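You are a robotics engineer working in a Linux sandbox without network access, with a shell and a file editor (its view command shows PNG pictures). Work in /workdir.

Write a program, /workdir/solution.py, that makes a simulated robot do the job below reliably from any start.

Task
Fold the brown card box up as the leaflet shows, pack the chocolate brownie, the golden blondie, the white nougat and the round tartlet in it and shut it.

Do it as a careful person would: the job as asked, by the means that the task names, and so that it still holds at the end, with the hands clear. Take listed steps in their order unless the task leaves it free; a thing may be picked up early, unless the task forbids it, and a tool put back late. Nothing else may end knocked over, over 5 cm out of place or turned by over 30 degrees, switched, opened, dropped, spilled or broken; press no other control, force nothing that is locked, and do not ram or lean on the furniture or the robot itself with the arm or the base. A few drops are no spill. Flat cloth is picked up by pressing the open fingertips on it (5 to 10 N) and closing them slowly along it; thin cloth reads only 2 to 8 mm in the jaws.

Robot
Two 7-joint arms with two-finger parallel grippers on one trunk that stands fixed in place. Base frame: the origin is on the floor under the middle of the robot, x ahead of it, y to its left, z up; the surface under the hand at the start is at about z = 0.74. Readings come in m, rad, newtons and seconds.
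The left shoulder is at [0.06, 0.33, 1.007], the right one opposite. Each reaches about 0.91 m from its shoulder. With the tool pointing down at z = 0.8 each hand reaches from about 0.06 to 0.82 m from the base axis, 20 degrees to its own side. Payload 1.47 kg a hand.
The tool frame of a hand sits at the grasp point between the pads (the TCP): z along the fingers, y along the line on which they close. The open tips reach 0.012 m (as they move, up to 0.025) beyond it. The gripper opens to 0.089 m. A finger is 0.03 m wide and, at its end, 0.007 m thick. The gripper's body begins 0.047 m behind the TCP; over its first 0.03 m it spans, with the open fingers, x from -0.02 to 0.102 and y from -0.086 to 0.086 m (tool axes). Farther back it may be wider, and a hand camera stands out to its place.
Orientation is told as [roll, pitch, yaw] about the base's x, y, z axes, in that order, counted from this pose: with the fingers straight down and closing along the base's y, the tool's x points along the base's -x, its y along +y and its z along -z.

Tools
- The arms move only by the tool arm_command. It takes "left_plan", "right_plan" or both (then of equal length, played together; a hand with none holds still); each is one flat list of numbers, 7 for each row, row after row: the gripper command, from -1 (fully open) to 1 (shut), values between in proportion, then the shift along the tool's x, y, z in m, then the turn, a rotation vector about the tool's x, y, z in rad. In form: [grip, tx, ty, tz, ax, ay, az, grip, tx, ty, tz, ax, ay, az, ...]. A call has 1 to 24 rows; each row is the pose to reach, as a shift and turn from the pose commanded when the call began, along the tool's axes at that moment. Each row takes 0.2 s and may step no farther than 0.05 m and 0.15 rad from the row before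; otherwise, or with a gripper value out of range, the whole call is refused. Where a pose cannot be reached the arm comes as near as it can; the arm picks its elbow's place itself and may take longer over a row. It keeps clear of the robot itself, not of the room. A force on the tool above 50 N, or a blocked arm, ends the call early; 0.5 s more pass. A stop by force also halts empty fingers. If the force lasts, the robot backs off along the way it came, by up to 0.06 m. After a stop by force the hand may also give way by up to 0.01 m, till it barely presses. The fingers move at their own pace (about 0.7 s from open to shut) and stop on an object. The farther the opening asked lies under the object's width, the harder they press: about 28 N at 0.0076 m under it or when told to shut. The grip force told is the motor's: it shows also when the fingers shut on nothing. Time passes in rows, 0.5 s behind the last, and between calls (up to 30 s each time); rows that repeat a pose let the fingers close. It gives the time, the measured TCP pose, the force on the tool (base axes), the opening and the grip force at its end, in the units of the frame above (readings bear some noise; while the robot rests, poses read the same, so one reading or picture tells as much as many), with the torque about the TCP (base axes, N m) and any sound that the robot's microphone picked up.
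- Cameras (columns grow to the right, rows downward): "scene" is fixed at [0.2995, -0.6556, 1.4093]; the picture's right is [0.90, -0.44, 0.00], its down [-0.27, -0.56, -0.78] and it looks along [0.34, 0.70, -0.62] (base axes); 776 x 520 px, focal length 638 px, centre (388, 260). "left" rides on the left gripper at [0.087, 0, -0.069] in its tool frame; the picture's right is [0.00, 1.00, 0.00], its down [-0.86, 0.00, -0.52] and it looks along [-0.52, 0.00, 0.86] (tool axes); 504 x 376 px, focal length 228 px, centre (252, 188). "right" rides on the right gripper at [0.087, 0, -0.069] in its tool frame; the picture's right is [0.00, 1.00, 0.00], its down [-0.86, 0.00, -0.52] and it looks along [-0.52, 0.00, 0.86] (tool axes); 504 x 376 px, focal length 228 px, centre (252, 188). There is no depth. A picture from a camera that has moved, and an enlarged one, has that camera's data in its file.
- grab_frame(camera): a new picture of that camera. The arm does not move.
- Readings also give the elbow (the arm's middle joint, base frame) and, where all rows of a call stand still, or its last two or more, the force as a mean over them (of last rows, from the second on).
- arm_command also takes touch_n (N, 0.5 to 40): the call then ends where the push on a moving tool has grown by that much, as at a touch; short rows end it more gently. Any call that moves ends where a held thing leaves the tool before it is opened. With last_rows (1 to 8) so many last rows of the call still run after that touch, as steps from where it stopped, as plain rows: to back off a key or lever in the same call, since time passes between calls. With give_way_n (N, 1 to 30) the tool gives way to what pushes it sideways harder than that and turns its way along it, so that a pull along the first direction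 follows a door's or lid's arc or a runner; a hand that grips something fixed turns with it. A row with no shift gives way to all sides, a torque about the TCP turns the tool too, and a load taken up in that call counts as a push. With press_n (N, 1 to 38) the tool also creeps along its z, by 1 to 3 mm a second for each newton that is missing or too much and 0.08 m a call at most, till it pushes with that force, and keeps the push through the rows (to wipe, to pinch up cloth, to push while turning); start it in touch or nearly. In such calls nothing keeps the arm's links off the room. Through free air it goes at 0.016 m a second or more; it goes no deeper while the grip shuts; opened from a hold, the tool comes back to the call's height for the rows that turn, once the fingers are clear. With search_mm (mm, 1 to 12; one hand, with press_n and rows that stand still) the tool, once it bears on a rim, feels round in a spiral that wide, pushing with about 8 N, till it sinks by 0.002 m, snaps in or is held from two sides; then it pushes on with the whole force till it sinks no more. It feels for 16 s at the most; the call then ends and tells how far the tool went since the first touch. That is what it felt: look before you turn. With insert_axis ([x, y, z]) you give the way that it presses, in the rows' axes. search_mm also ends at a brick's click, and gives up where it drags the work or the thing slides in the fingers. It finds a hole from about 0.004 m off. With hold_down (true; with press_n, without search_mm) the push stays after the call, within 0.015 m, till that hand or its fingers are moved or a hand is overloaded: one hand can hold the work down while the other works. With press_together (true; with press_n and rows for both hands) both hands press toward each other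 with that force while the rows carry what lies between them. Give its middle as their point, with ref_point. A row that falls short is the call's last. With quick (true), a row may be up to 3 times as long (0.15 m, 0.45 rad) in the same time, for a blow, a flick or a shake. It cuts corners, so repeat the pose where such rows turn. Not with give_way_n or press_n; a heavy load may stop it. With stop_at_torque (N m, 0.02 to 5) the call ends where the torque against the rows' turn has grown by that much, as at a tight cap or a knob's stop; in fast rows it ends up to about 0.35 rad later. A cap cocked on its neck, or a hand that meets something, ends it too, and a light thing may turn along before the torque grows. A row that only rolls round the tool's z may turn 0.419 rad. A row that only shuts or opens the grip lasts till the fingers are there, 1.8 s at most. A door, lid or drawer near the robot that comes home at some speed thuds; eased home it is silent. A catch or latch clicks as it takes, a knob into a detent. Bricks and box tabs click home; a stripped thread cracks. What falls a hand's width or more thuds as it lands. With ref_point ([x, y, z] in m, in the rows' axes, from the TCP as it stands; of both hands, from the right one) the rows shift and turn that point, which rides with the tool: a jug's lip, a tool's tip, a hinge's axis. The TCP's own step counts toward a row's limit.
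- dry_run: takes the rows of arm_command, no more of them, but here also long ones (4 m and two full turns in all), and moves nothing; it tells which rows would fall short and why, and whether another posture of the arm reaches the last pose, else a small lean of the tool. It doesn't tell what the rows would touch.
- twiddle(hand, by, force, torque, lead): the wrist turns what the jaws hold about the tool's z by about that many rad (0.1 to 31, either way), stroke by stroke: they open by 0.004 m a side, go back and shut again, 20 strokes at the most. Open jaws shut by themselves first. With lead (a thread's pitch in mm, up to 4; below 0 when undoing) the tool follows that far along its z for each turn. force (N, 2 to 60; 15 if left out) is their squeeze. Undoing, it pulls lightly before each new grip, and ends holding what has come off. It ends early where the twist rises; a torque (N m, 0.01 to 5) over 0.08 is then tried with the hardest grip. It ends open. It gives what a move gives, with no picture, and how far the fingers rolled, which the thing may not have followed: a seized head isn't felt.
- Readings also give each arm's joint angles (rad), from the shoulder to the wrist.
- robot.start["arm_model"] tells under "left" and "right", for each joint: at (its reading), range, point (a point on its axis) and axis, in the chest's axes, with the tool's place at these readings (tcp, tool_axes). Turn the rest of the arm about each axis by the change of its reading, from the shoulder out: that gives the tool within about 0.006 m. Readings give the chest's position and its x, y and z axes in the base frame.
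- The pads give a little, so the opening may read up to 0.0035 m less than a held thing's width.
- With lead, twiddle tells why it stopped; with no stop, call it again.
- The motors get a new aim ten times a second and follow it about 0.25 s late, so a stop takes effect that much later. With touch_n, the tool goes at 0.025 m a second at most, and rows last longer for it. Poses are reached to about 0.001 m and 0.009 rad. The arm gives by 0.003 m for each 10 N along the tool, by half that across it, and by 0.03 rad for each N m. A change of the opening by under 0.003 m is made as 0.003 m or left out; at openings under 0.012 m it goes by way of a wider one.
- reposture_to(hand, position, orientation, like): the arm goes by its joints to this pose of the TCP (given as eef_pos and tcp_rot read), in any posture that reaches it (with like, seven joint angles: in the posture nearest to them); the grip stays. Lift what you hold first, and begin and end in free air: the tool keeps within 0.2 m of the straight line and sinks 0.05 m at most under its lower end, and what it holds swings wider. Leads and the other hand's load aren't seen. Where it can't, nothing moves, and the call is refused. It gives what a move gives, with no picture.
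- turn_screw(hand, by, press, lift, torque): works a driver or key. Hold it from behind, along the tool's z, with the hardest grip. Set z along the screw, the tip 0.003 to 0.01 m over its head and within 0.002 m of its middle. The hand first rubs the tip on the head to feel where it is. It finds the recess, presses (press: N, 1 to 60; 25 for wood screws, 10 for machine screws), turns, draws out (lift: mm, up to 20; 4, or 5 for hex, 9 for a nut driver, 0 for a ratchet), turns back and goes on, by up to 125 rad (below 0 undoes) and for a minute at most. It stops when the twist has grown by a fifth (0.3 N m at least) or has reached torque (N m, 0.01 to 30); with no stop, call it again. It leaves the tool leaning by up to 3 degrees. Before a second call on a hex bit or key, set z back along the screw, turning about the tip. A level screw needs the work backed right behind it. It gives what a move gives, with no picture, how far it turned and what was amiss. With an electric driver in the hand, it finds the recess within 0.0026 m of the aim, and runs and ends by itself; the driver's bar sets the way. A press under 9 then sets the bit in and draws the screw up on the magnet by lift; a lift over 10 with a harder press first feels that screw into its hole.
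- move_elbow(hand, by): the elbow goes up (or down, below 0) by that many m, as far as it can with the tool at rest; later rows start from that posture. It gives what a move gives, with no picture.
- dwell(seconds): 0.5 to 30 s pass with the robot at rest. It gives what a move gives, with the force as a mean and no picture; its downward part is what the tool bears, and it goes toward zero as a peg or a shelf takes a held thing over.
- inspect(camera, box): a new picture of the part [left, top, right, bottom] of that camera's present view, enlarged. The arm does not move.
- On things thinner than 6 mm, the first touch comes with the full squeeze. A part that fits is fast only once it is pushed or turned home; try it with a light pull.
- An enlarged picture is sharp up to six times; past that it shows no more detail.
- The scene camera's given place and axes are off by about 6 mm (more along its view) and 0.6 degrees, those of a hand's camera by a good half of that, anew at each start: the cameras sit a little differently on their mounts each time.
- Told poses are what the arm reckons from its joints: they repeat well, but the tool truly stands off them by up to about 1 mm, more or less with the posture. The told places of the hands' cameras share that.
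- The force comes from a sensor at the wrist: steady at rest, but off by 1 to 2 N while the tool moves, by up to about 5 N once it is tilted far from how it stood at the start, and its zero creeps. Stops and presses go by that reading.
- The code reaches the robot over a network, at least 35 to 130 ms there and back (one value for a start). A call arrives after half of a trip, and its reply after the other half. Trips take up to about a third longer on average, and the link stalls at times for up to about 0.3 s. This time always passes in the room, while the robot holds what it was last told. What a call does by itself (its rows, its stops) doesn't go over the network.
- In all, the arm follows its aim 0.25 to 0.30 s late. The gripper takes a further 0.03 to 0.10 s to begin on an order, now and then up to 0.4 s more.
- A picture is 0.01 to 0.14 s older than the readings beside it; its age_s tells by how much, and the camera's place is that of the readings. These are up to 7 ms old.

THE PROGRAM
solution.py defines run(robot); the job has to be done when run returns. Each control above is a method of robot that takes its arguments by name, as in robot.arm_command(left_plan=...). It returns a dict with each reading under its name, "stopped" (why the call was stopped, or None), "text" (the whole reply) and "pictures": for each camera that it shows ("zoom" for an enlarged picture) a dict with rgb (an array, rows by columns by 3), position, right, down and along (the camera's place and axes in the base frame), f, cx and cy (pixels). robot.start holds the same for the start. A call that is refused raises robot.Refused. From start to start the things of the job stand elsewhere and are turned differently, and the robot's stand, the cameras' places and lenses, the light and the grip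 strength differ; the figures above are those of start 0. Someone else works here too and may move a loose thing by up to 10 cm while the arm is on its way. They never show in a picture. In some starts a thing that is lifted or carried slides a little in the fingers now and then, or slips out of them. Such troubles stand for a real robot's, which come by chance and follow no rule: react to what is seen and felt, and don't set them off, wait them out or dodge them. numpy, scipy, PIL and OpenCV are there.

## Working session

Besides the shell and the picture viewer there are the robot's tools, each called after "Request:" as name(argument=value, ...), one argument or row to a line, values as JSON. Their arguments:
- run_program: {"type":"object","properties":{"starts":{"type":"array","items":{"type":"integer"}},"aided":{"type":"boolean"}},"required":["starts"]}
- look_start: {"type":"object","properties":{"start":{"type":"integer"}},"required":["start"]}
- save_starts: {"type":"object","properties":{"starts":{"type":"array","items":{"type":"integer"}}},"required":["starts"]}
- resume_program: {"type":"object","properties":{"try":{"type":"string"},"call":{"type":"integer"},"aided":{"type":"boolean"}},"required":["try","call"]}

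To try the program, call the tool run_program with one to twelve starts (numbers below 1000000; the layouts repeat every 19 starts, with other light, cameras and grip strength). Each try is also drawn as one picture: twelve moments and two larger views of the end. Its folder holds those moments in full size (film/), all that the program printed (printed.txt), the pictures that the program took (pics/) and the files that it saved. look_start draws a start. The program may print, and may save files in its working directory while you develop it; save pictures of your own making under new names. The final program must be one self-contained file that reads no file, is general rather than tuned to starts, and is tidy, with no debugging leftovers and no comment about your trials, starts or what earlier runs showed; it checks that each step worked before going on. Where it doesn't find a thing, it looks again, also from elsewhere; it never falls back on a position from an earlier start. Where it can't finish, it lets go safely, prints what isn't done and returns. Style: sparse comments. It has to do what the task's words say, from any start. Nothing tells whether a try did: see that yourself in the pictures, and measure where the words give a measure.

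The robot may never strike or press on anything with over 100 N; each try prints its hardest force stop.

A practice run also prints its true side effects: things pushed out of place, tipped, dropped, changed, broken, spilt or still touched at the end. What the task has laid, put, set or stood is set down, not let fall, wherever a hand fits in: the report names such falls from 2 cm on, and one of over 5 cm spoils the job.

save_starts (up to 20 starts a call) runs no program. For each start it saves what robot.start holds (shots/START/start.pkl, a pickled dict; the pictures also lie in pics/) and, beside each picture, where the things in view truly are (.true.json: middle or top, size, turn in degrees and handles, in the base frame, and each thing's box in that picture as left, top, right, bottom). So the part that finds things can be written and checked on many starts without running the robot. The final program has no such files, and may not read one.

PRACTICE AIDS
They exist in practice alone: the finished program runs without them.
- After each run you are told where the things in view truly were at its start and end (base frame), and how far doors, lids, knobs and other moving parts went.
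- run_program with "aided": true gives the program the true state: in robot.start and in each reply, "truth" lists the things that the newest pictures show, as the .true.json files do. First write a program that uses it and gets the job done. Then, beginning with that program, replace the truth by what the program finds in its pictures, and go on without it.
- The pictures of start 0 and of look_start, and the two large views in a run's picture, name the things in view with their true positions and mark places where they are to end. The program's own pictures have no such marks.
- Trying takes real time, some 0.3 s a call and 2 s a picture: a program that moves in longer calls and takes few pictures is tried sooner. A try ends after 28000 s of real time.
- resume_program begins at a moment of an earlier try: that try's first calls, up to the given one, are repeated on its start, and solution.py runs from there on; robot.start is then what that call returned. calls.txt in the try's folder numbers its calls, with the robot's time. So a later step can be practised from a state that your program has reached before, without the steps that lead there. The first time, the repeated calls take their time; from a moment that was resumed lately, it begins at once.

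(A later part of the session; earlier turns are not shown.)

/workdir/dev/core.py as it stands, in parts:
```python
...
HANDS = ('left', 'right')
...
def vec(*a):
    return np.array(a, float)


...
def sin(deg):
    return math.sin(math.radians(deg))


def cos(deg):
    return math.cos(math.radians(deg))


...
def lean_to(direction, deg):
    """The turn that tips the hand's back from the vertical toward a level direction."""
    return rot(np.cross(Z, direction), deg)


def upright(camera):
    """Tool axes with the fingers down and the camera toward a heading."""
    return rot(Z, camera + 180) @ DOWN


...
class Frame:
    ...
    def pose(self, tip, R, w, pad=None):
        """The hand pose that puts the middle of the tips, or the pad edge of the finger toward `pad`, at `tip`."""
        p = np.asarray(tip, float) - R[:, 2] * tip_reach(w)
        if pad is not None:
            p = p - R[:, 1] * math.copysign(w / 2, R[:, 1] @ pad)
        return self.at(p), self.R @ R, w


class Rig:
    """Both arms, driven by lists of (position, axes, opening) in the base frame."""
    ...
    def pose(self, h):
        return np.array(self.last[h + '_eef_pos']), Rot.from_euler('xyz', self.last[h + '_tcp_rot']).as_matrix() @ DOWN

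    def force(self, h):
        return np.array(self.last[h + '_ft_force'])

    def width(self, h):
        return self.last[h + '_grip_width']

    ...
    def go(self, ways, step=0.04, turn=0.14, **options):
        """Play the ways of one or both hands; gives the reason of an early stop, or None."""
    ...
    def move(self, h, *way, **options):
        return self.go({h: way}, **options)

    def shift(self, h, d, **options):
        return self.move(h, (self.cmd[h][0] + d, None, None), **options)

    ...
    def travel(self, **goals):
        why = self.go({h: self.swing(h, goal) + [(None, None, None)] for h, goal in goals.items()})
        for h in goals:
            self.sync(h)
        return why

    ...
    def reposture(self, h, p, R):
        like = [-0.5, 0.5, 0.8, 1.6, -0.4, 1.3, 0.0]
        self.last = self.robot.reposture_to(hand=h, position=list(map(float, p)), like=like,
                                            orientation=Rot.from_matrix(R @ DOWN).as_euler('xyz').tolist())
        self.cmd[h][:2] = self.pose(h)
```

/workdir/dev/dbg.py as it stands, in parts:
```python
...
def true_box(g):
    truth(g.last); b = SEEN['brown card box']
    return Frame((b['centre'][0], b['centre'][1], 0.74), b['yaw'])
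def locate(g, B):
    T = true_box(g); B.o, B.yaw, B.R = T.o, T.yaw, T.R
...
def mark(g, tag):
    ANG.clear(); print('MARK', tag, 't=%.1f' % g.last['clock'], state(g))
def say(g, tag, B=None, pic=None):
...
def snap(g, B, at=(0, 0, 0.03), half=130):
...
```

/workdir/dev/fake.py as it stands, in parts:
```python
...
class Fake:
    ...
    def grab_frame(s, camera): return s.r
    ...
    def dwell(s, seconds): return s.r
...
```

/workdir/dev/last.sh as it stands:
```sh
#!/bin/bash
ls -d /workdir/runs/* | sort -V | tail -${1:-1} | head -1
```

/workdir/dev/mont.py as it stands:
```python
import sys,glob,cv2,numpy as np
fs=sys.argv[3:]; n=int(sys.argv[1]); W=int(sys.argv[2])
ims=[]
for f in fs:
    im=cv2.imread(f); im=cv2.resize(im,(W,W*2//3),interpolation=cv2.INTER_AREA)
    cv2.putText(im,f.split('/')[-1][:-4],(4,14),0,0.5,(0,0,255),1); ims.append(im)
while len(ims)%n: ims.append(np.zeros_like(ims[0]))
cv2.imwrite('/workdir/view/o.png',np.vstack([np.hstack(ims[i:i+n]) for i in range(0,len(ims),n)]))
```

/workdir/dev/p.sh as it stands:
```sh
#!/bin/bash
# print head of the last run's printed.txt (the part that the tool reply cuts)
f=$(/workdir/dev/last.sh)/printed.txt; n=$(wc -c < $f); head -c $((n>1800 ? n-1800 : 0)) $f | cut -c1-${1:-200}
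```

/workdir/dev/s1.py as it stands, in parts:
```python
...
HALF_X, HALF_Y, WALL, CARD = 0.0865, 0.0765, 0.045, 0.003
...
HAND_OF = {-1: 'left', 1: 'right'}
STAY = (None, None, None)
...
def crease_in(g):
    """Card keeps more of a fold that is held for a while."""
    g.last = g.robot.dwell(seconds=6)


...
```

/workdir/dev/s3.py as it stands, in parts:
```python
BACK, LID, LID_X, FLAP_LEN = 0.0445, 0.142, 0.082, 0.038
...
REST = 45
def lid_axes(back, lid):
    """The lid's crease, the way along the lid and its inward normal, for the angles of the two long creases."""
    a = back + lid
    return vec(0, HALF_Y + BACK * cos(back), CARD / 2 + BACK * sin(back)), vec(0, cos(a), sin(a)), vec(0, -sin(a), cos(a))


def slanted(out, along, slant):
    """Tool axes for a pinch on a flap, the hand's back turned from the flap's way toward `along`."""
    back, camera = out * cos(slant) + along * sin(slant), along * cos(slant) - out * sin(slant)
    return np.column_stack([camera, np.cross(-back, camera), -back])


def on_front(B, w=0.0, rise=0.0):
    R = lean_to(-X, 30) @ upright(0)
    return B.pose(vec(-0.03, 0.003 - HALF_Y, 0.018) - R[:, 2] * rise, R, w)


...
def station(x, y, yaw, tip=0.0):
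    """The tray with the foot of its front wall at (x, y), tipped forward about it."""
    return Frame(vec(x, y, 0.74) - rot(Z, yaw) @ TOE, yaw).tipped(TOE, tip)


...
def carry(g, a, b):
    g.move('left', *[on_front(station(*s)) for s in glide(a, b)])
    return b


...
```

Request:
resume_program(
  try="034_start0",
  call=123,
  aided=true,
)

```text
start 0: the program ran to its end; ended at 416 s after 68 calls; force stops 1, the hardest at 56 N; side effects: none; picture: runs/037_start0/film.png
truly, at the start (base frame, m): brown card box middle [0.552, -0.172, 0.741], turned -98.0 degrees; chocolate brownie middle [0.665, 0.176, 0.76], turned 151.0 degrees; brown card box inside top [0.553, -0.172, 0.743], turned -98.0 degrees; golden blondie middle [0.589, 0.224, 0.76], turned 141.0 degrees; white nougat middle [0.617, 0.1, 0.76], turned 144.0 degrees; round tartlet middle [0.541, 0.148, 0.76], turned 147.0 degrees; square board middle [0.603, 0.162, 0.745], turned 147.0 degrees; brown card box inner wall middle [0.403, -0.151, 0.741], turned to 0.0 degrees (shut 90.0, open 0.0); brown card box wall top middle [0.428, -0.154, 0.741], turned to -0.0 degrees (shut 90.0, open 0.0); brown card box left front ear middle [0.466, -0.05, 0.741], turned to -0.0 degrees (shut 90.0, open 0.0); brown card box front wall middle [0.453, -0.158, 0.741], turned to -0.0 degrees (shut 90.0, open 0.0); brown card box right front ear middle [0.436, -0.266, 0.741], turned to -0.0 degrees (shut 90.0, open 0.0); brown card box left side middle [0.567, -0.063, 0.741], turned to 0.0 degrees (shut 90.0, open 0.0); brown card box right side middle [0.537, -0.28, 0.741], turned to 0.0 degrees (shut 90.0, open 0.0); brown card box left back ear middle [0.664, -0.077, 0.741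], turned to 0.0 degrees (shut 90.0, open 0.0); brown card box back wall middle [0.65, -0.185, 0.741], turned to -0.0 degrees (shut 90.0, open 0.0)
truly, at the end (base frame, m): brown card box middle [0.367, -0.104, 0.741], turned -136.0 degrees; chocolate brownie middle [0.665, 0.176, 0.76], turned 151.0 degrees; brown card box inside top [0.368, -0.105, 0.743], turned -136.0 degrees; golden blondie middle [0.589, 0.224, 0.76], turned 141.0 degrees; white nougat middle [0.617, 0.1, 0.76], turned 144.0 degrees; round tartlet middle [0.541, 0.148, 0.76], turned 147.0 degrees; brown card box lid flap middle [0.454, -0.192, 0.914], turned to 78.9 degrees (shut 90.0, open 0.0); brown card box left lid wing middle [0.508, -0.122, 0.843], turned to 70.1 degrees (shut 90.0, open 0.0); brown card box lid middle [0.456, -0.195, 0.837], turned to 44.4 degrees (shut 90.0, open 0.0); brown card box right lid wing middle [0.382, -0.245, 0.843], turned to 70.2 degrees (shut 90.0, open 0.0); brown card box wall top middle [0.315, -0.051, 0.788], turned to 72.9 degrees (shut 90.0, open 0.0); brown card box left back ear middle [0.46, -0.111, 0.765], turned to 95.6 degrees (shut 90.0, open 0.0); brown card box left side middle [0.429, -0.043, 0.764], turned to 88.3 degrees (shut 90.0, open 0.0); brown card box back wall middle [0.433, -0.172, 0.754], turned to 34.6 degrees (shut 90.0, open 0.0); brown card box inner wall middle [0.318, -0.054, 0.766], turned to 105.8 degrees (shut 90.0, open 0.0); brown card box left front ear middle [0.358, -0.01, 0.765], turned to 89.9 degrees (shut 90.0, open 0.0)
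truly, parts that move: brown card box inner wall turns from 90 (shut) to 0 (open) degrees: 0 at the start, 0 to 105.8 on the way, 105.8 at the end; brown card box wall top turns from 90 (shut) to 0 (open) degrees: -0 at the start, -0 to 78.9 on the way, 72.9 at the end; brown card box left front ear turns from 90 (shut) to 0 (open) degrees: -0 at the start, -0 to 90.4 on the way, 89.9 at the end; brown card box front wall turns from 90 (shut) to 0 (open) degrees: -0 at the start, -0 to 90 on the way, 89.7 at the end; brown card box right front ear turns from 90 (shut) to 0 (open) degrees: -0 at the start, -0 to 90.4 on the way, 89.9 at the end; brown card box left side turns from 90 (shut) to 0 (open) degrees: 0 at the start, 0 to 88.8 on the way, 88.3 at the end; brown card box right side turns from 90 (shut) to 0 (open) degrees: 0 at the start, 0 to 88.8 on the way, 88.3 at the end; brown card box left back ear turns from 90 (shut) to 0 (open) degrees: 0 at the start, 0 to 110.7 on the way, 95.6 at the end
 0 -3 -1] e[ 0  0 -1] w3 
125: rlw=125 box[0.487, -0.162, 0.78] -100.0 30 |l F[-1  0  2] e[0 1 1] w10 |r F[ 1 -2 -1] e[0 0 0] w3 
left wing: rlw=73 box[0.487, -0.163, 0.779] -100.0 30 |l F[ 0 -1  2] e[0 1 1] w10 
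pinched: llw=10 box[0.481, -0.246, 0.788] -85.0 38 |l F[-2 -1  2] e[-1  1  1] w10 
45: llw=45 box[0.482, -0.245, 0.788] -85.0 38 
85: llw=85 
125: llw=125 |l F[-1  0  2] e[-1  1  1] w10 
left wing: llw=73 box[0.482, -0.246, 0.788] -85.0 38 
pinched: lid=0 lf=4 box[0.481, -0.186, 0.79] -95.0 39 |l F[ 0 -1  2] e[0 1 2] w10 
tuck: bw=44 lid=4 lf=73 wt=77 box[0.497, -0.187, 0.753] -95.0 9 |l F[1 1 6] e[0 1 3] w10 |r F[ 1 -2  1] e[0 1 0] w3 
tuck: bw=38 iw=103 lf=134 box[0.498, -0.187, 0.742] -95.0 0 |l F[-1  1  7] e[-1  1  3] w10 |r F[ 3 -4  2] e[1 1 2] w3 
tuck left: lid=0 lf=79 |l F[ 0 -1  5] e[0 0 2] w10 
MARK flaps t=358.0 bw=40 fw=90 iw=103 lbe=96 lfe=90 ls=89 lf=79 rbe=94 rfe=90 rlw=73 rs=89 wt=77
up: bw=87 llw=73 lid=6 wt=75 box[0.496, -0.191, 0.748] -100.0 5 
20: bw=91 lid=13 box[0.494, -0.192, 0.748] -102.0 5 
30: lid=23 box[0.492, -0.194, 0.748] -103.0 5 
40: lid=34 box[0.49, -0.197, 0.747] -106.0 4 |r F[2 1 0] e[1 0 0] w0 
50: lid=43 box[0.487, -0.199, 0.746] -108.0 3 |l F[ 1 -2  1] e[ 0 -1  0] w0 |r F[1 3 4] e[1 2 3] w0 
58: llw=71 rbe=101 rlw=71 box[0.483, -0.201, 0.743] -110.0 2 |l F[-1 -4  2] e[-1 -2  0] w0 |r F[ 5 11 18] e[ 3 10 14] w0 
   MOVED in go 45 ['right'] [0.48, -0.202, 0.741] -112.0
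66: rbe=106 box[0.48, -0.202, 0.741] -112.0 0 |l F[-3 -7  3] e[-1 -3  0] w0 
   MOVED in go 46 ['left'] [0.47, -0.197, 0.741] -112.0
tuck: iw=106 lbe=111 rbe=111 wt=73 box[0.47, -0.197, 0.741] -112.0 0 
   MOVED in go 47 ['right', 'left'] [0.382, -0.119, 0.741] -139.0
   STOP: stopped in row 3 (right hand): the force on the tool passed its limit at 56 N (the readings are from
78: bw=61 lbe=97 lid=26 rbe=96 box[0.382, -0.119, 0.741] -139.0 0 stopped in row 3 (right hand): the force on the to
   MOVED in go 48 ['left'] [0.375, -0.113, 0.741] -138.0
   MOVED in go 49 ['right'] [0.369, -0.113, 0.741] -138.0
84: bw=36 lid=63 rbe=94 box[0.369, -0.113, 0.741] -138.0 0 |r F[0 1 1] e[-1  1  2] w0 
88: bw=40 lid=60 box[0.369, -0.113, 0.742] -138.0 0 
90:  box[0.369, -0.113, 0.741] -138.0 0 
91:  
MARK shut t=401.0 bw=40 fw=90 iw=106 lbe=96 llw=70 ls=88 lid=49 lf=79 rbe=94 rfe=90 rlw=70 rs=88 wt=73 box[0.368, -0.111, 0.741] -139.0 0
   MOVED in go 54 ['left', 'right'] [0.367, -0.104, 0.741] -136.0
end: bw=35 lfe=90 lid=44 box[0.367, -0.104, 0.741] -136.0 0
```

```bash
cd /workdir && ls runs/037_start0/pics runs/037_start0/film; python3 dev/mont.py 2 776 runs/037_start0/pics/*zoom.png; grep -n "dwell\|inspect" runs/037_start0/calls.txt | tail -12
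```

```text
runs/037_start0/film:
00_245s.png
01_246s.png
02_261s.png
03_276s.png
04_292s.png
05_309s.png
06_345s.png
07_365s.png
08_380s.png
09_401s.png
10_416s.png
11_416s.png

runs/037_start0/pics:
157_scene.json
157_scene.png
216_scene.json
216_scene.png
217_zoom.json
217_zoom.png
220_zoom.json
220_zoom.png
231_zoom.json
231_zoom.png
232_scene.json
232_scene.png
65:65 149.9 s dwell
71:71 171.1 s dwell
120:120 240.9 s inspect
136:136 282.7 s dwell
141:141 298.5 s dwell
152:152 326.6 s dwell
162:162 353.5 s dwell
177:177 380.1 s inspect
180:180 384.7 s inspect
186:186 398.4 s dwell
189:189 415.4 s dwell
190:190 415.4 s inspect
```

View /workdir/view/o.png

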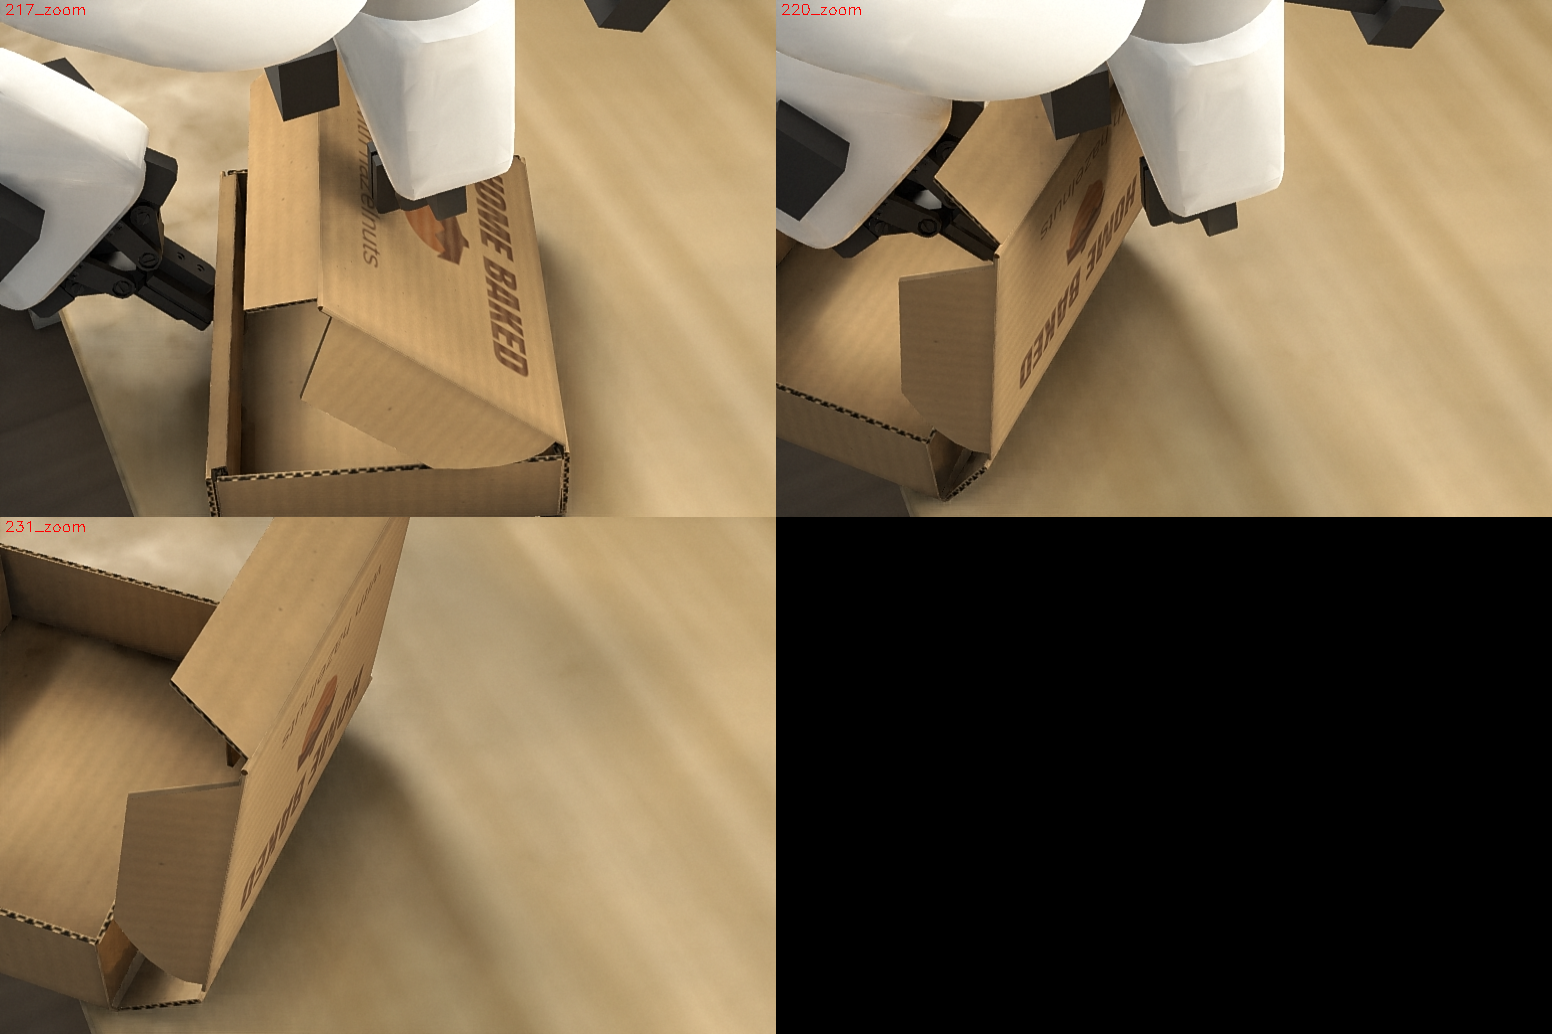

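```bash
cd /workdir
sed -n 163,168p runs/037_start0/calls.txt
cat > dev/s4.py <<'E'


def astride(B, side, back, lid, inset=0.011, behind=0.0, w=0.029):
    """A hand at the lid's side: one pad on the lid's outside, the other fingertip on the wing."""
    o, along, inward = lid_axes(back, lid)
    R = lean_to(-side * X, 12) @ np.column_stack([along, np.cross(-side * X, along), -side * X])
    return B.pose(o + along * 0.1 + side * (LID_X - inset) * X - inward * (CARD / 2 + behind), R, w, -inward)


def on_lid(B, lid, rise=0.0):
    o, along, inward = lid_axes(90, lid)
    return B.pose(o + along * (LID - 0.025) - inward * CARD / 2 + vec(0.025, 0.015, rise), lean_to(X, 20) @ upright(90), 0)


def before_front(B, y, z):
    return B.pose((-0.02, y - 0.005, z), lean_to(-Y, 45) @ lean_to(-X, 25) @ upright(180), 0)


def shut(g, B, rest):
    def both(*a, **k):
        return {h: astride(B, side, *a, **k) for side, h in HAND_OF.items()}
    def play(*steps, **k):
        g.go({h: [s[h] for s in steps] for h in HANDS}, **k)
    g.travel(**{h: (p + Z * 0.08, R, w) for h, (p, R, w) in both(rest, 0, -0.06, 0.007).items()})
    play(both(rest, 0, -0.04, 0.007), both(rest, 0, -0.015, 0.007))
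    play(both(rest, 0, 0.008, 0.007), both(rest + 5, 0, 0.011), step=0.006); say(g, 'astride', B)
    play(*[both(rest + 5 + (85 - rest) * t, 8 * t) for t in np.linspace(0, 1, 12)]); say(g, 'up', B)
    for a in (20, 32, 44, 52, 60):
        play(both(90, a - 6), both(90, a - 3), both(90, a)); say(g, a, B)
    snap(g, B, (0, 0, 0.05), 150)
    g.move('right', astride(B, 1, 90, 60, -0.01, 0.002), astride(B, 1, 90, 60, -0.05, 0.002), step=0.01); say(g, 'right off', B)
    g.shift('right', Z * 0.1)
    g.travel(right=on_lid(B, 60, 0.06))
    g.move('right', on_lid(B, 60, 0.012))
    g.move('left', astride(B, -1, 90, 60, -0.01, 0.002), astride(B, -1, 90, 60, -0.05, 0.002), step=0.01); say(g, 'left off', B)
    g.shift('left', Z * 0.05 - B.R @ Y * 0.08)
    g.travel(left=before_front(B, -0.12, 0.07))
    g.move('right', on_lid(B, 60), on_lid(B, 70), step=0.006); say(g, 'right on', B)
    g.move('left', before_front(B, -0.085, 0.062), before_front(B, -0.063, 0.062), step=0.006); say(g, 'tuck', B)
    g.go({'right': [on_lid(B, a) for a in (73, 76, 79)], 'left': [before_front(B, -0.064, z) for z in (0.06, 0.057, 0.054)]}); say(g, 79, B)
    snap(g, B, (0, 0, 0.05), 150)
    g.move('left', before_front(B, -0.12, 0.06))
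    for a in (84, 88, 90, 92):
        g.move('right', on_lid(B, a), step=0.005); say(g, a, B)
    crease_in(g)
    g.shift('right', Z * 0.1, step=0.01); mark(g, 'shut')
    g.travel(left=(vec(0.4, 0.25, 1.0), upright(0), 0), right=(vec(0.42, -0.1, 1.05), upright(0), 0))
    g.last = g.robot.dwell(seconds=10)
    snap(g, B, (0, 0, 0.03), 130); say(g, 'end', B, 'scene')
E
cat > dev/r7.py <<'E'


def run(robot):
    g = Rig(robot)
    g.last = {**g.last, 'truth': robot.grab_frame(camera='scene')['truth']}
    if g.last['clock'] < 1:
        for h, y in (('left', 0.25), ('right', -0.3)):
            g.reposture(h, (0.45, y, 0.98), upright(0))
    g.shift('left', Z * 0.03)
    B = true_box(g)
    g.travel(left=(vec(0.45, 0.05, 0.98), upright(0), 0.03), right=(vec(0.5, -0.4, 1.0), upright(0), 0.03))
    mark(g, 'start')
    shut(g, B, 40)
E
dev/mk.sh dev/core.py dev/dbg.py dev/s0.py dev/s1.py dev/s2.py dev/s3.py dev/s4.py dev/r7.py; python3 dev/fake.py 0 0.498 -0.187 -95;  python3 dev/fake.py 0 0.55 -0.15 -95
```

```text
163 355.9 s arm_command
164 358.0 s arm_command
165 360.1 s arm_command
166 364.8 s arm_command
167 367.1 s arm_command
168 368.9 s arm_command
MARK start t=12.0  box[0.498, -0.187, 0.741] -95.0 0
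MARK shut t=59.1 
time 62 calls 32
MARK start t=12.0  box[0.55, -0.15, 0.741] -95.0 0
   !! play:643<shut:645<run:682 REACH left 2mm
   !! play:643<shut:646<run:682 REACH left 5mm
MARK shut t=59.1 
time 62 calls 32
```

Request:
resume_program(
  try="037_start0",
  call=165,
  aided=true,
)

```text
start 0: the program ran to its end; ended at 438 s after 38 calls; force stops 0; side effects: none; picture: runs/038_start0/film.png
truly, at the start (base frame, m): brown card box middle [0.552, -0.172, 0.741], turned -98.0 degrees; chocolate brownie middle [0.665, 0.176, 0.76], turned 151.0 degrees; brown card box inside top [0.553, -0.172, 0.743], turned -98.0 degrees; golden blondie middle [0.589, 0.224, 0.76], turned 141.0 degrees; white nougat middle [0.617, 0.1, 0.76], turned 144.0 degrees; round tartlet middle [0.541, 0.148, 0.76], turned 147.0 degrees; square board middle [0.603, 0.162, 0.745], turned 147.0 degrees; brown card box inner wall middle [0.403, -0.151, 0.741], turned to 0.0 degrees (shut 90.0, open 0.0); brown card box wall top middle [0.428, -0.154, 0.741], turned to -0.0 degrees (shut 90.0, open 0.0); brown card box left front ear middle [0.466, -0.05, 0.741], turned to -0.0 degrees (shut 90.0, open 0.0); brown card box front wall middle [0.453, -0.158, 0.741], turned to -0.0 degrees (shut 90.0, open 0.0); brown card box right front ear middle [0.436, -0.266, 0.741], turned to -0.0 degrees (shut 90.0, open 0.0); brown card box left side middle [0.567, -0.063, 0.741], turned to 0.0 degrees (shut 90.0, open 0.0); brown card box right side middle [0.537, -0.28, 0.741], turned to 0.0 degrees (shut 90.0, open 0.0); brown card box left back ear middle [0.664, -0.077, 0.741], turned to 0.0 degrees (shut 90.0, open 0.0); brown card box back wall middle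 [0.65, -0.185, 0.741], turned to -0.0 degrees (shut 90.0, open 0.0)
truly, at the end (base frame, m): brown card box middle [0.311, -0.103, 0.741], turned -126.0 degrees; chocolate brownie middle [0.665, 0.176, 0.76], turned 151.0 degrees; brown card box inside top [0.312, -0.104, 0.743], turned -126.0 degrees; golden blondie middle [0.589, 0.224, 0.76], turned 141.0 degrees; white nougat middle [0.617, 0.1, 0.76], turned 144.0 degrees; round tartlet middle [0.541, 0.148, 0.76], turned 147.0 degrees; brown card box lid flap middle [0.488, -0.234, 0.872], turned to 72.7 degrees (shut 90.0, open 0.0); brown card box left lid wing middle [0.493, -0.129, 0.825], turned to 73.1 degrees (shut 90.0, open 0.0); brown card box lid middle [0.448, -0.204, 0.811], turned to 4.2 degrees (shut 90.0, open 0.0); brown card box right lid wing middle [0.39, -0.269, 0.825], turned to 73.4 degrees (shut 90.0, open 0.0); brown card box left back ear middle [0.404, -0.095, 0.764], turned to 95.1 degrees (shut 90.0, open 0.0); brown card box left side middle [0.362, -0.033, 0.764], turned to 88.8 degrees (shut 90.0, open 0.0); brown card box back wall middle [0.387, -0.159, 0.754], turned to 33.8 degrees (shut 90.0, open 0.0); brown card box right back ear middle [0.331, -0.195, 0.764], turned to 93.7 degrees (shut 90.0, open 0.0); brown card box wall top middle [0.251, -0.059, 0.787], turned to 75.4 degrees (shut 90.0, open 0.0); brown card box left front ear middle [0.286, -0.012, 0.765], turned to 89.6 degrees (shut 90.0, open 0.0)
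truly, parts that move: brown card box inner wall turns from 90 (shut) to 0 (open) degrees: 0 at the start, 0 to 103.4 on the way, 103.4 at the end; brown card box wall top turns from 90 (shut) to 0 (open) degrees: -0 at the start, -0 to 78.9 on the way, 75.4 at the end; brown card box left front ear turns from 90 (shut) to 0 (open) degrees: -0 at the start, -0 to 89.6 on the way, 89.6 at the end; brown card box front wall turns from 90 (shut) to 0 (open) degrees: -0 at the start, -0 to 90 on the way, 89.6 at the end; brown card box right front ear turns from 90 (shut) to 0 (open) degrees: -0 at the start, -0 to 89.6 on the way, 89.6 at the end; brown card box left side turns from 90 (shut) to 0 (open) degrees: 0 at the start, 0 to 88.8 on the way, 88.8 at the end; brown card box right side turns from 90 (shut) to 0 (open) degrees: 0 at the start, 0 to 88.8 on the way, 88.8 at the end; brown card box left back ear turns from 90 (shut) to 0 (open) degrees: 0 at the start, 0 to 95.7 on the way, 95.1 at the end
(left hand): the arm was blocked (forearm on something outside); the commanded pose
32: lid=16 box[0.468, -0.185, 0.742] -96.0 0 |l F[-1 -1  3] e[0 0 0] w30 |r F[4 0 0] e[0 0 0] w29 LIMr[-0.9  0.6  0.5  2.1  1.   1.4 -3.1] stopped in row 3 (left hand): the arm was blocked 
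   MOVED in go 9 ['left', 'right'] [0.462, -0.186, 0.742] -95.0
   STOP: stopped in row 2 (left hand): the arm was blocked (forearm on something outside); the commanded pose
44: llw=110 box[0.462, -0.186, 0.742] -95.0 0 |l F[-1  0  3] e[0 0 0] w30 |r F[5 0 0] e[0 0 0] w29 LIMr[-1.1  0.6  0.7  2.1  0.9  1.3 -3.1] stopped in row 2 (left hand): the arm was blocked 
   MOVED in go 10 ['left', 'right'] [0.452, -0.183, 0.742] -97.0
   STOP: stopped in row 2 (left hand): the arm was blocked (forearm on something outside); the commanded pose
52: bw=89 llw=114 rlw=110 box[0.452, -0.183, 0.742] -97.0 0 |l F[-2 -1  1] e[0 0 0] w30 |r F[ 6 -1 -2] e[0 0 0] w29 LIMr[-1.2  0.7  0.8  2.2  0.8  1.2 -3. ] stopped in row 2 (left hand): the arm was blocked 
   STOP: stopped in row 2 (left hand): the arm was blocked (forearm on something outside); the commanded pose
60:  box[0.451, -0.182, 0.743] -97.0 1 |l F[-2 -2  2] e[0 0 0] w30 |r F[ 5  0 -1] e[0 0 0] w29 LIMr[-1.2  0.7  0.9  2.2  0.8  1.2 -3. ] stopped in row 2 (left hand): the arm was blocked 
   MOVED in go 12 ['right'] [0.346, -0.155, 0.741] -117.0
right off: bw=45 iw=103 llw=73 lid=7 rlw=74 box[0.346, -0.155, 0.741] -117.0 0 |l F[ 1 -2  2] e[1 0 1] w29 |r F[ 2  0 -1] e[-2  1  2] w28 LIMr[-1.7  1.4  1.2  2.2 -0.   1.  -3. ] 
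   MOVED in go 14 ['right'] [0.324, -0.116, 0.741] -123.0
   STOP: stopped in row 2 (left hand): the arm was blocked (forearm on something outside); the commanded pose
left off: bw=37 lf=77 box[0.304, -0.095, 0.76] -126.0 14 |l F[ 1 -1  2] e[0 0 0] w29 stopped in row 2 (left hand): the arm was blocked 
   STOP: stopped in row 3 (left hand): the arm was blocked (forearm on something outside); the commanded pose
right on: fw=90 lid=5 box[0.307, -0.093, 0.759] -128.0 13 LIMl[ 0.2  1.5  1.4  2.1  0.7 -1.5  0.6] 
tuck:  
79:  box[0.308, -0.094, 0.765] -128.0 18 
84:  box[0.309, -0.094, 0.767] -129.0 19 
88:  box[0.309, -0.095, 0.769] -129.0 21 
90:  box[0.309, -0.095, 0.769] -129.0 22 
92: bw=34 
   MOVED in go 27 ['right'] [0.311, -0.103, 0.741] -126.0
MARK shut t=424.0 bw=34 fw=90 iw=103 lbe=95 llw=73 ls=89 lid=4 lf=73 rbe=94 rlw=73 rs=89 wt=75 box[0.311, -0.103, 0.741] -126.0 0
end: lfe=90 LIMl[-0.9  0.9  1.9  1.9  2.3 -1.6 -2. ]
```

```bash
cd /workdir && dev/p.sh 220; ls runs/038_start0/film
```

```text
MARK start t=364.9 lbe=96 lfe=90 llw=73 ls=89 lf=79 rbe=94 rfe=90 rlw=73 rs=89 wt=75 box[0.497, -0.187, 0.741] -95.0 0
astride: bw=45 llw=122 rlw=126 box[0.495, -0.188, 0.743] -95.0 1 |l F[-2 -1  2] e[0 0 0] w30 |r F[ 4  0 -1] e[1 0 0] w29 
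   MOVED in go 6 ['left', 'right'] [0.481, -0.186, 0.741] -95.0
up: bw=83 llw=115 lid=10 rlw=118 box[0.481, -0.186, 0.741] -95.0 0 |l F[-1 -1  3] e[0 0 0] w30 |r F[4 0 1] e[0 0 0] w29 
20: bw=90 llw=113 lid=12 rlw=116 |l F[-1 -1  4] e[1 0 0] w30 |r F[4 0 1] e[0 0 0] w29 LIMr[-0.6  0.5  0.2  2.1  1.1  1.5 -2.9] 
   MOVED in go 8 ['left', 'right'] [0.468, -0.185, 0.742] -96.0
   STOP: stopped in row 3 (left hand): the arm was blocked (forearm on something outside); the commanded pose
32: lid=16 box[0.468, -0.185, 0.742] -96.0 0 |l F[-1 -1  3] e[0 0 0] w30 |r F[4 0 0] e[0 0 0] w29 LIMr[-0.9  0.6  0.5  2.1  1.   1.4 -3.1] stopped in row 3 (left hand): the arm was blocked 
   MOVED in go 9 ['left', 'right'] [0.462, -0.186, 0.742] -95.0
   STOP: stopped in row 2 (left hand): the arm was blocked (forearm on something outside); the commanded pose
44: llw=110 box[0.462, -0.186, 0.742] -95.0 0 |l F[-1  0  3] e[0 0 0] w30 |r F[5 0 0] e[0 0 0] w29 LIMr[-1.1  0.6  0.7  2.1  0.9  1.3 -3.1] stopped in row 2 (left hand): the arm was blocked 
   MOVED in go 10 ['left', 'right'] [0.452, -0.183, 0.742] -9
00_245s.png
01_259s.png
02_276s.png
03_309s.png
04_327s.png
05_345s.png
06_360s.png
07_380s.png
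08_382s.png
09_427s.png
10_438s.png
11_438s.png
```

View /workdir/runs/038_start0/film.png

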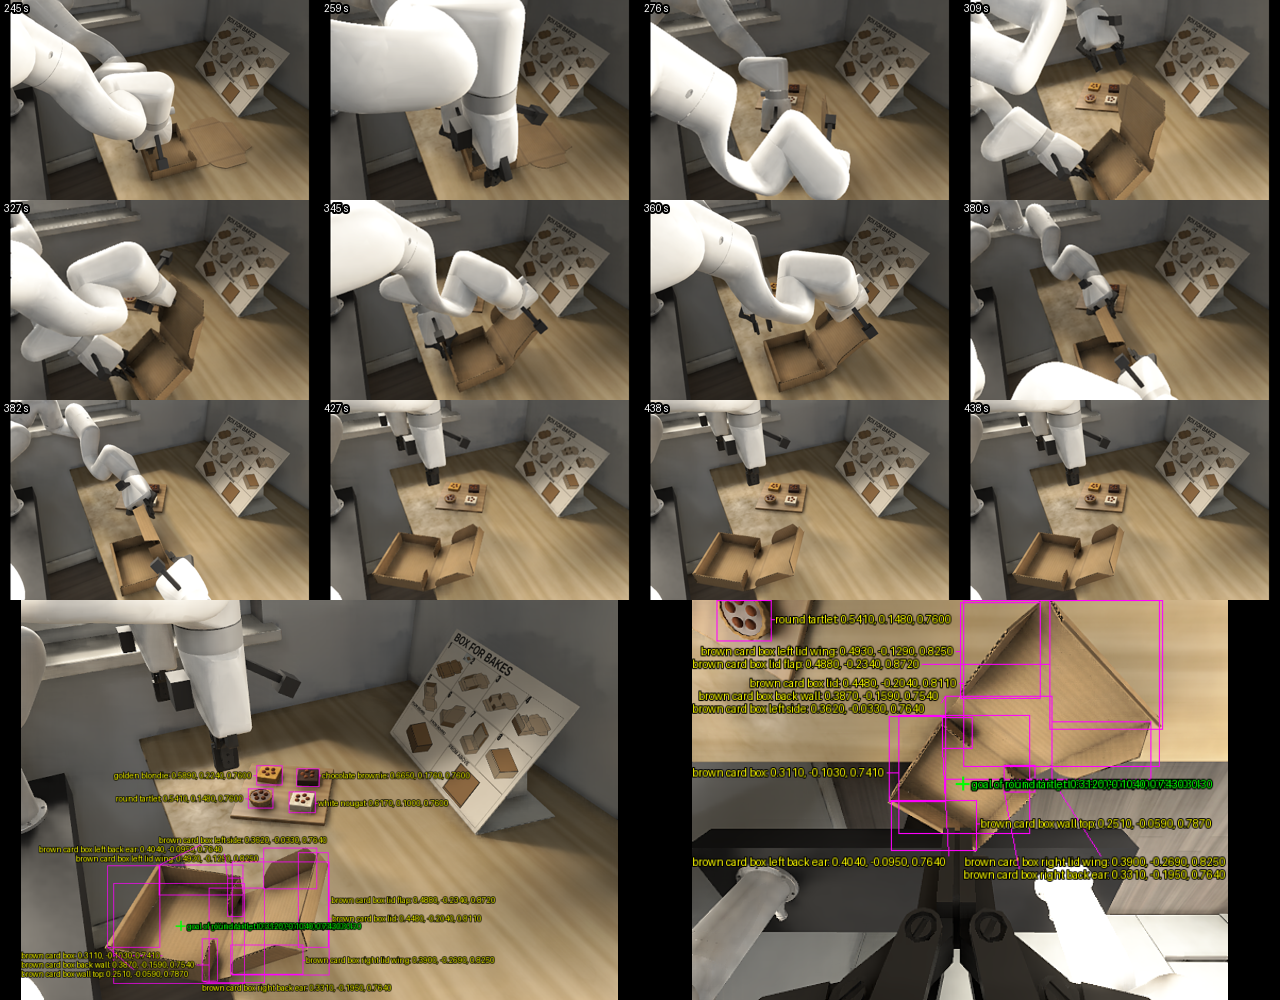

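```bash
cd /workdir
cat > dev/s4.py <<'E'


def astride(B, side, back, lid, inset=0.011, behind=0.0, w=0.029):
    """A hand at the lid's side: one pad on the lid's outside, the other fingertip on the wing."""
    o, along, inward = lid_axes(back, lid)
    R = lean_to(-side * X, 15) @ np.column_stack([along, np.cross(-side * X, along), -side * X])
    return B.pose(o + along * 0.085 + side * (LID_X - inset) * X - inward * (CARD / 2 + behind), R, w, -inward)


def behind_lid(B, back, lid, rise=0.0):
    """The right hand's shut fingers, their narrow side against the outside of the lid."""
    o, along, inward = lid_axes(back, lid)
    touch = o + along * LID - Z * 0.015 if back + lid < 90 else o + along * (LID - 0.015)
    return B.pose(touch - inward * CARD / 2 + vec(0.0, 0.015, rise), lean_to(X, 10) @ upright(90), 0)


def before_front(B, y, z, tilt=25):
    R = lean_to(-Y, tilt) @ upright(-90)
    return B.pose(vec(0, y, z) + R[:, 0] * 0.015, R, 0.06)


def squeeze_wings(g, B, rest):
    def both(*a, **k):
        return {h: astride(B, side, *a, **k) for side, h in HAND_OF.items()}
    def play(*steps, **k):
        g.go({h: [s[h] for s in steps] for h in HANDS}, **k)
    g.travel(**{h: (p + Z * 0.08, R, w) for h, (p, R, w) in both(rest, 0, -0.06, 0.007).items()})
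    play(both(rest, 0, -0.04, 0.007), both(rest, 0, -0.015, 0.007))
    play(both(rest, 0, 0.008, 0.007), both(rest + 5, 0, 0.02, 0, 0.032), both(rest + 5, 0, 0.04, 0, 0.034), step=0.006); say(g, 'astride', B)
    play(both(rest + 5, 0, 0.04, 0, 0.026), both(rest + 5, 0, 0.04, 0, 0.026)); say(g, 'squeezed', B)
    crease_in(g)
    play(both(rest + 3, 0, 0.03, 0, 0.034), both(rest, 0, 0.0, 0.002, 0.034), both(rest, 0, -0.04, 0.002, 0.034), step=0.01); say(g, 'off', B)
    g.go({h: [(g.cmd[h][0] + Z * 0.12, None, None)] for h in HANDS})


def shut(g, B):
    g.travel(left=before_front(B, -0.11, 0.1, 40), right=behind_lid(B, 30, 0, 0.13))
    g.go({'left': [before_front(B, -0.095, 0.036, 40), before_front(B, -0.079, 0.036, 40)], 'right': [behind_lid(B, 30, 0)]}, step=0.02)
    g.move('right', *[behind_lid(B, 30 + 60 * t, 8 * t) for t in np.linspace(0, 1, 10)]); say(g, 'up', B)
    for a in (25, 40, 50, 58, 66):
        g.move('right', behind_lid(B, 90, a - 8), behind_lid(B, 90, a - 4), behind_lid(B, 90, a), step=0.008); say(g, a, B)
        if g.force('right')[2] > 12: return
    snap(g, B, (0, 0, 0.05), 150)
    g.move('left', before_front(B, -0.09, 0.036, 40), before_front(B, -0.09, 0.064, 50), before_front(B, -0.064, 0.064, 50), step=0.008); say(g, 'tuck', B)
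    g.go({'right': [behind_lid(B, 90, a) for a in (70, 74, 78)], 'left': [before_front(B, -0.065, z, 50) for z in (0.062, 0.06, 0.058)]}); say(g, 78, B)
    snap(g, B, (0, 0, 0.05), 150)
    if g.force('right')[2] > 12: return
    g.move('left', before_front(B, -0.11, 0.06, 40))
    for a in (84, 88, 90, 92):
        g.move('right', behind_lid(B, 90, a), step=0.005); say(g, a, B)
    crease_in(g)
    g.shift('right', Z * 0.1, step=0.01); mark(g, 'shut')
    g.travel(left=(vec(0.4, 0.25, 1.0), upright(0), 0), right=(vec(0.42, -0.1, 1.05), upright(0), 0))
    g.last = g.robot.dwell(seconds=10)
    snap(g, B, (0, 0, 0.03), 130); say(g, 'end', B, 'scene')
E
sed -i 's/    shut(g, B, 40)/    squeeze_wings(g, B, 40)\n    locate(g, B)\n    shut(g, B)/' dev/r7.py
dev/mk.sh dev/core.py dev/dbg.py dev/s0.py dev/s1.py dev/s2.py dev/s3.py dev/s4.py dev/r7.py; python3 dev/fake.py 0 0.498 -0.187 -95
```

```text
MARK start t=12.0  box[0.498, -0.187, 0.741] -95.0 0
   !! shut:658<run:690 LOW 19
   !! shut:664<run:690 LOW 19
   !! shut:665<run:690 LOW 16
MARK shut t=52.3 
time 58 calls 29
```

Request:
resume_program(
  try="037_start0",
  call=165,
  aided=true,
)

```text
start 0: the program ran to its end; ended at 403 s after 17 calls; force stops 0; side effects: bake box lid is still touched; bake box right dust is still touched; bake box is still touched; bake box left side is still touched; picture: runs/039_start0/film.png
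truly, at the start (base frame, m): brown card box middle [0.552, -0.172, 0.741], turned -98.0 degrees; chocolate brownie middle [0.665, 0.176, 0.76], turned 151.0 degrees; brown card box inside top [0.553, -0.172, 0.743], turned -98.0 degrees; golden blondie middle [0.589, 0.224, 0.76], turned 141.0 degrees; white nougat middle [0.617, 0.1, 0.76], turned 144.0 degrees; round tartlet middle [0.541, 0.148, 0.76], turned 147.0 degrees; square board middle [0.603, 0.162, 0.745], turned 147.0 degrees; brown card box inner wall middle [0.403, -0.151, 0.741], turned to 0.0 degrees (shut 90.0, open 0.0); brown card box wall top middle [0.428, -0.154, 0.741], turned to -0.0 degrees (shut 90.0, open 0.0); brown card box left front ear middle [0.466, -0.05, 0.741], turned to -0.0 degrees (shut 90.0, open 0.0); brown card box front wall middle [0.453, -0.158, 0.741], turned to -0.0 degrees (shut 90.0, open 0.0); brown card box right front ear middle [0.436, -0.266, 0.741], turned to -0.0 degrees (shut 90.0, open 0.0); brown card box left side middle [0.567, -0.063, 0.741], turned to 0.0 degrees (shut 90.0, open 0.0); brown card box right side middle [0.537, -0.28, 0.741], turned to 0.0 degrees (shut 90.0, open 0.0); brown card box left back ear middle [0.664, -0.077, 0.741], turned to 0.0 degrees (shut 90.0, open 0.0); brown card box back wall middle [0.65, -0.185, 0.741], turned to -0.0 degrees (shut 90.0, open 0.0)
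truly, at the end (base frame, m): brown card box middle [0.476, -0.131, 0.884], turned -80.0 degrees; brown card box inside top [0.475, -0.133, 0.883], turned -80.0 degrees; white nougat middle [0.617, 0.1, 0.76], turned 144.0 degrees; round tartlet middle [0.541, 0.148, 0.76], turned 147.0 degrees; brown card box right lid wing middle [0.509, -0.237, 0.928], turned to 172.0 degrees (shut 90.0, open 0.0); brown card box lid middle [0.504, -0.225, 0.864], turned to 42.6 degrees (shut 90.0, open 0.0); brown card box left back ear middle [0.426, -0.174, 0.814], turned to 95.4 degrees (shut 90.0, open 0.0); brown card box lid flap middle [0.581, -0.227, 0.861], turned to 78.6 degrees (shut 90.0, open 0.0); brown card box left side middle [0.485, -0.132, 0.794], turned to 88.8 degrees (shut 90.0, open 0.0); brown card box right side middle [0.491, -0.166, 0.965], turned to 88.8 degrees (shut 90.0, open 0.0); brown card box left lid wing middle [0.508, -0.194, 0.782], turned to 74.7 degrees (shut 90.0, open 0.0); brown card box right back ear middle [0.429, -0.199, 0.934], turned to 93.9 degrees (shut 90.0, open 0.0); brown card box back wall middle [0.423, -0.189, 0.874], turned to 90.7 degrees (shut 90.0, open 0.0); brown card box wall top middle [0.562, -0.131, 0.881], turned to 75.4 degrees (shut 90.0, open 0.0); brown card box inner wall middle [0.548, -0.115, 0.884], turned to 103.5 degrees (shut 90.0, open 0.0); brown card box front wall middle [0.553, -0.11, 0.885], turned to 89.6 degrees (shut 90.0, open 0.0)
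truly, parts that move: brown card box inner wall turns from 90 (shut) to 0 (open) degrees: 0 at the start, 0 to 103.5 on the way, 103.5 at the end; brown card box wall top turns from 90 (shut) to 0 (open) degrees: -0 at the start, -0 to 75.4 on the way, 75.4 at the end; brown card box left front ear turns from 90 (shut) to 0 (open) degrees: -0 at the start, -0 to -0 on the way, -0 at the end; brown card box front wall turns from 90 (shut) to 0 (open) degrees: -0 at the start, -0 to 89.6 on the way, 89.6 at the end; brown card box right front ear turns from 90 (shut) to 0 (open) degrees: -0 at the start, -0 to 89.6 on the way, 89.6 at the end; brown card box left side turns from 90 (shut) to 0 (open) degrees: 0 at the start, 0 to 88.8 on the way, 88.8 at the end; brown card box right side turns from 90 (shut) to 0 (open) degrees: 0 at the start, 0 to 88.8 on the way, 88.8 at the end; brown card box left back ear turns from 90 (shut) to 0 (open) degrees: 0 at the start, 0 to 95.6 on the way, 95.4 at the end
MARK start t=364.8 iw=103 lbe=96 llw=73 ls=89 lf=79 rbe=94 rlw=73 rs=89 wt=75 box[0.497, -0.187, 0.741] -95.0 0
astride: bw=45 llw=91 rlw=133 box[0.494, -0.173, 0.742] -93.0 1 |l F[-1 -1  2] e[-1  0  0] w34 |r F[ 3 -1  0] e[0 0 0] w34 
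   MOVED in go 6 ['left', 'right'] [0.495, -0.176, 0.742] -93.0
squeezed: rlw=137 box[0.495, -0.176, 0.742] -93.0 0 |l F[3 1 3] e[ 1  1 -1] w34 |r F[-1 -2  2] e[-2 -1  1] w32 
   MOVED in go 7 ['left', 'right'] [0.508, -0.222, 0.741] -104.0
off: bw=38 llw=68 lid=3 rlw=117 box[0.508, -0.222, 0.741] -104.0 0 |l F[ 1 -1  2] e[0 0 0] w34 |r F[1 0 2] e[-1  0  1] w36 
up: fw=90 llw=75 rlw=172 box[0.42, -0.139, 0.909] -94.0 83 
25: bw=58 lid=5 box[0.416, -0.117, 0.904] -95.0 87 |l F[ 0 -4 -2] e[-1  0 -3] w60 |r F[1 3 2] e[1 1 3] w8 
40: bw=91 lid=9 box[0.445, -0.117, 0.894] -98.0 94 |l F[ -4 -12 -11] e[ -3  -6 -12] w60 |r F[ 5 12 11] e[ 4  8 12] w8 
50: lid=43 box[0.476, -0.13, 0.884] -80.0 101 |l F[-12 -15 -15] e[-11  -6 -16] w62 |r F[13 15 16] e[ 7 10 15] w8
```

```bash
cd /workdir
python3 - <<'E'
s=open('/workdir/dev/s4.py').read()
a=s.index('def astride'); b=s.index('def behind_lid')
s=s[:a]+s[b:]
a=s.index('def squeeze_wings'); b=s.index('def shut')
s=s[:a]+'''def across_wing(B, side, back, fold, w=0.034, off=0.0):
    """Jaws that span the wing from its crease to its edge."""
    o, along, inward = lid_axes(back, 0)
    out, under = side * X * cos(fold) + inward * sin(fold), inward * cos(fold) - side * X * sin(fold)
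    R = slanted(-under, along, 45)
    tip = o + side * LID_X * X + along * 0.075 + out * 0.018 + under * 0.002
    return B.pose(tip - R[:, 2] * off, R, w)


def set_wing(g, S, side):
    B = station(*S)
    at = lambda fold, w=0.034, off=0.0: across_wing(B, side, REST, fold, w, off)
    p, R, w = at(80, 0.08, 0.06)
    g.travel(right=(p + Z * 0.03, R, w))
    g.move('right', (p, R, w), at(80, 0.08), step=0.025)
    g.move('right', *[at(80, w) for w in (0.065, 0.05, 0.042, 0.034)], STAY, STAY); say(g, 'clamped'); print(g.width('right'), g.last['right_grip_force'])
    for part in np.array_split(np.arange(85, 157, 5), 3):
        g.move('right', *[at(a) for a in part]); say(g, part[-1])
    crease_in(g)
    g.move('right', *[at(a) for a in np.linspace(155, 95, 8)])
    g.move('right', at(95, 0.06), STAY, STAY, at(95, 0.06, 0.06)); say(g, 'set')
    g.shift('right', Z * 0.1)


'''+s[b:]
open('/workdir/dev/s4.py','w').write(s)
E
cat > dev/r7.py <<'E'


def run(robot):
    g = Rig(robot)
    g.last = {**g.last, 'truth': robot.grab_frame(camera='scene')['truth']}
    S = (0.42, -0.18, -95, 0)
    if g.last['clock'] < 1:
        for h, y in (('left', 0.25), ('right', -0.3)):
            g.reposture(h, (0.45, y, 0.98), upright(0))
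        g.travel(left=on_front(station(*S)))
    g.cmd['left'][2] = 0
    g.travel(right=(vec(0.45, -0.42, 1.1), upright(60), 0.03))
    S = carry(g, S, (0.42, -0.15, -100, 35))
    set_wing(g, S, 1)
    S = carry(g, S, (0.42, -0.25, -85, 38))
    g.travel(right=(vec(0.45, -0.2, 1.15), upright(-30), 0.03))
    set_wing(g, S, -1)
    S = carry(g, S, (0.42, -0.18, -95, 0))
    B = station(*S)
    g.travel(right=(vec(0.6, -0.25, 1.05), upright(0), 0))
    g.move('left', on_front(B, 0.03), STAY, STAY, on_front(B, 0.03, 0.1))
    mark(g, 'free')
    locate(g, B) if g.last['clock'] > 200 else None
    shut(g, B)
E
dev/mk.sh dev/core.py dev/dbg.py dev/s0.py dev/s1.py dev/s2.py dev/s3.py dev/s4.py dev/r7.py; python3 dev/fake.py 0 0.498 -0.187 -95
```

```text
0.034 0.0
   !! set_wing:649<run:695 ARM 4
   !! set_wing:650<run:695 ARM 7
0.034 0.0
   !! set_wing:652<run:695 ARM 3
   !! set_wing:655<run:695 ARM 9
MARK free t=61.8  box[0.498, -0.187, 0.741] -95.0 0
   !! shut:661<run:702 LOW 19
   !! shut:667<run:702 LOW 19
   !! shut:668<run:702 LOW 16
MARK shut t=88.2 
time 94 calls 46
```

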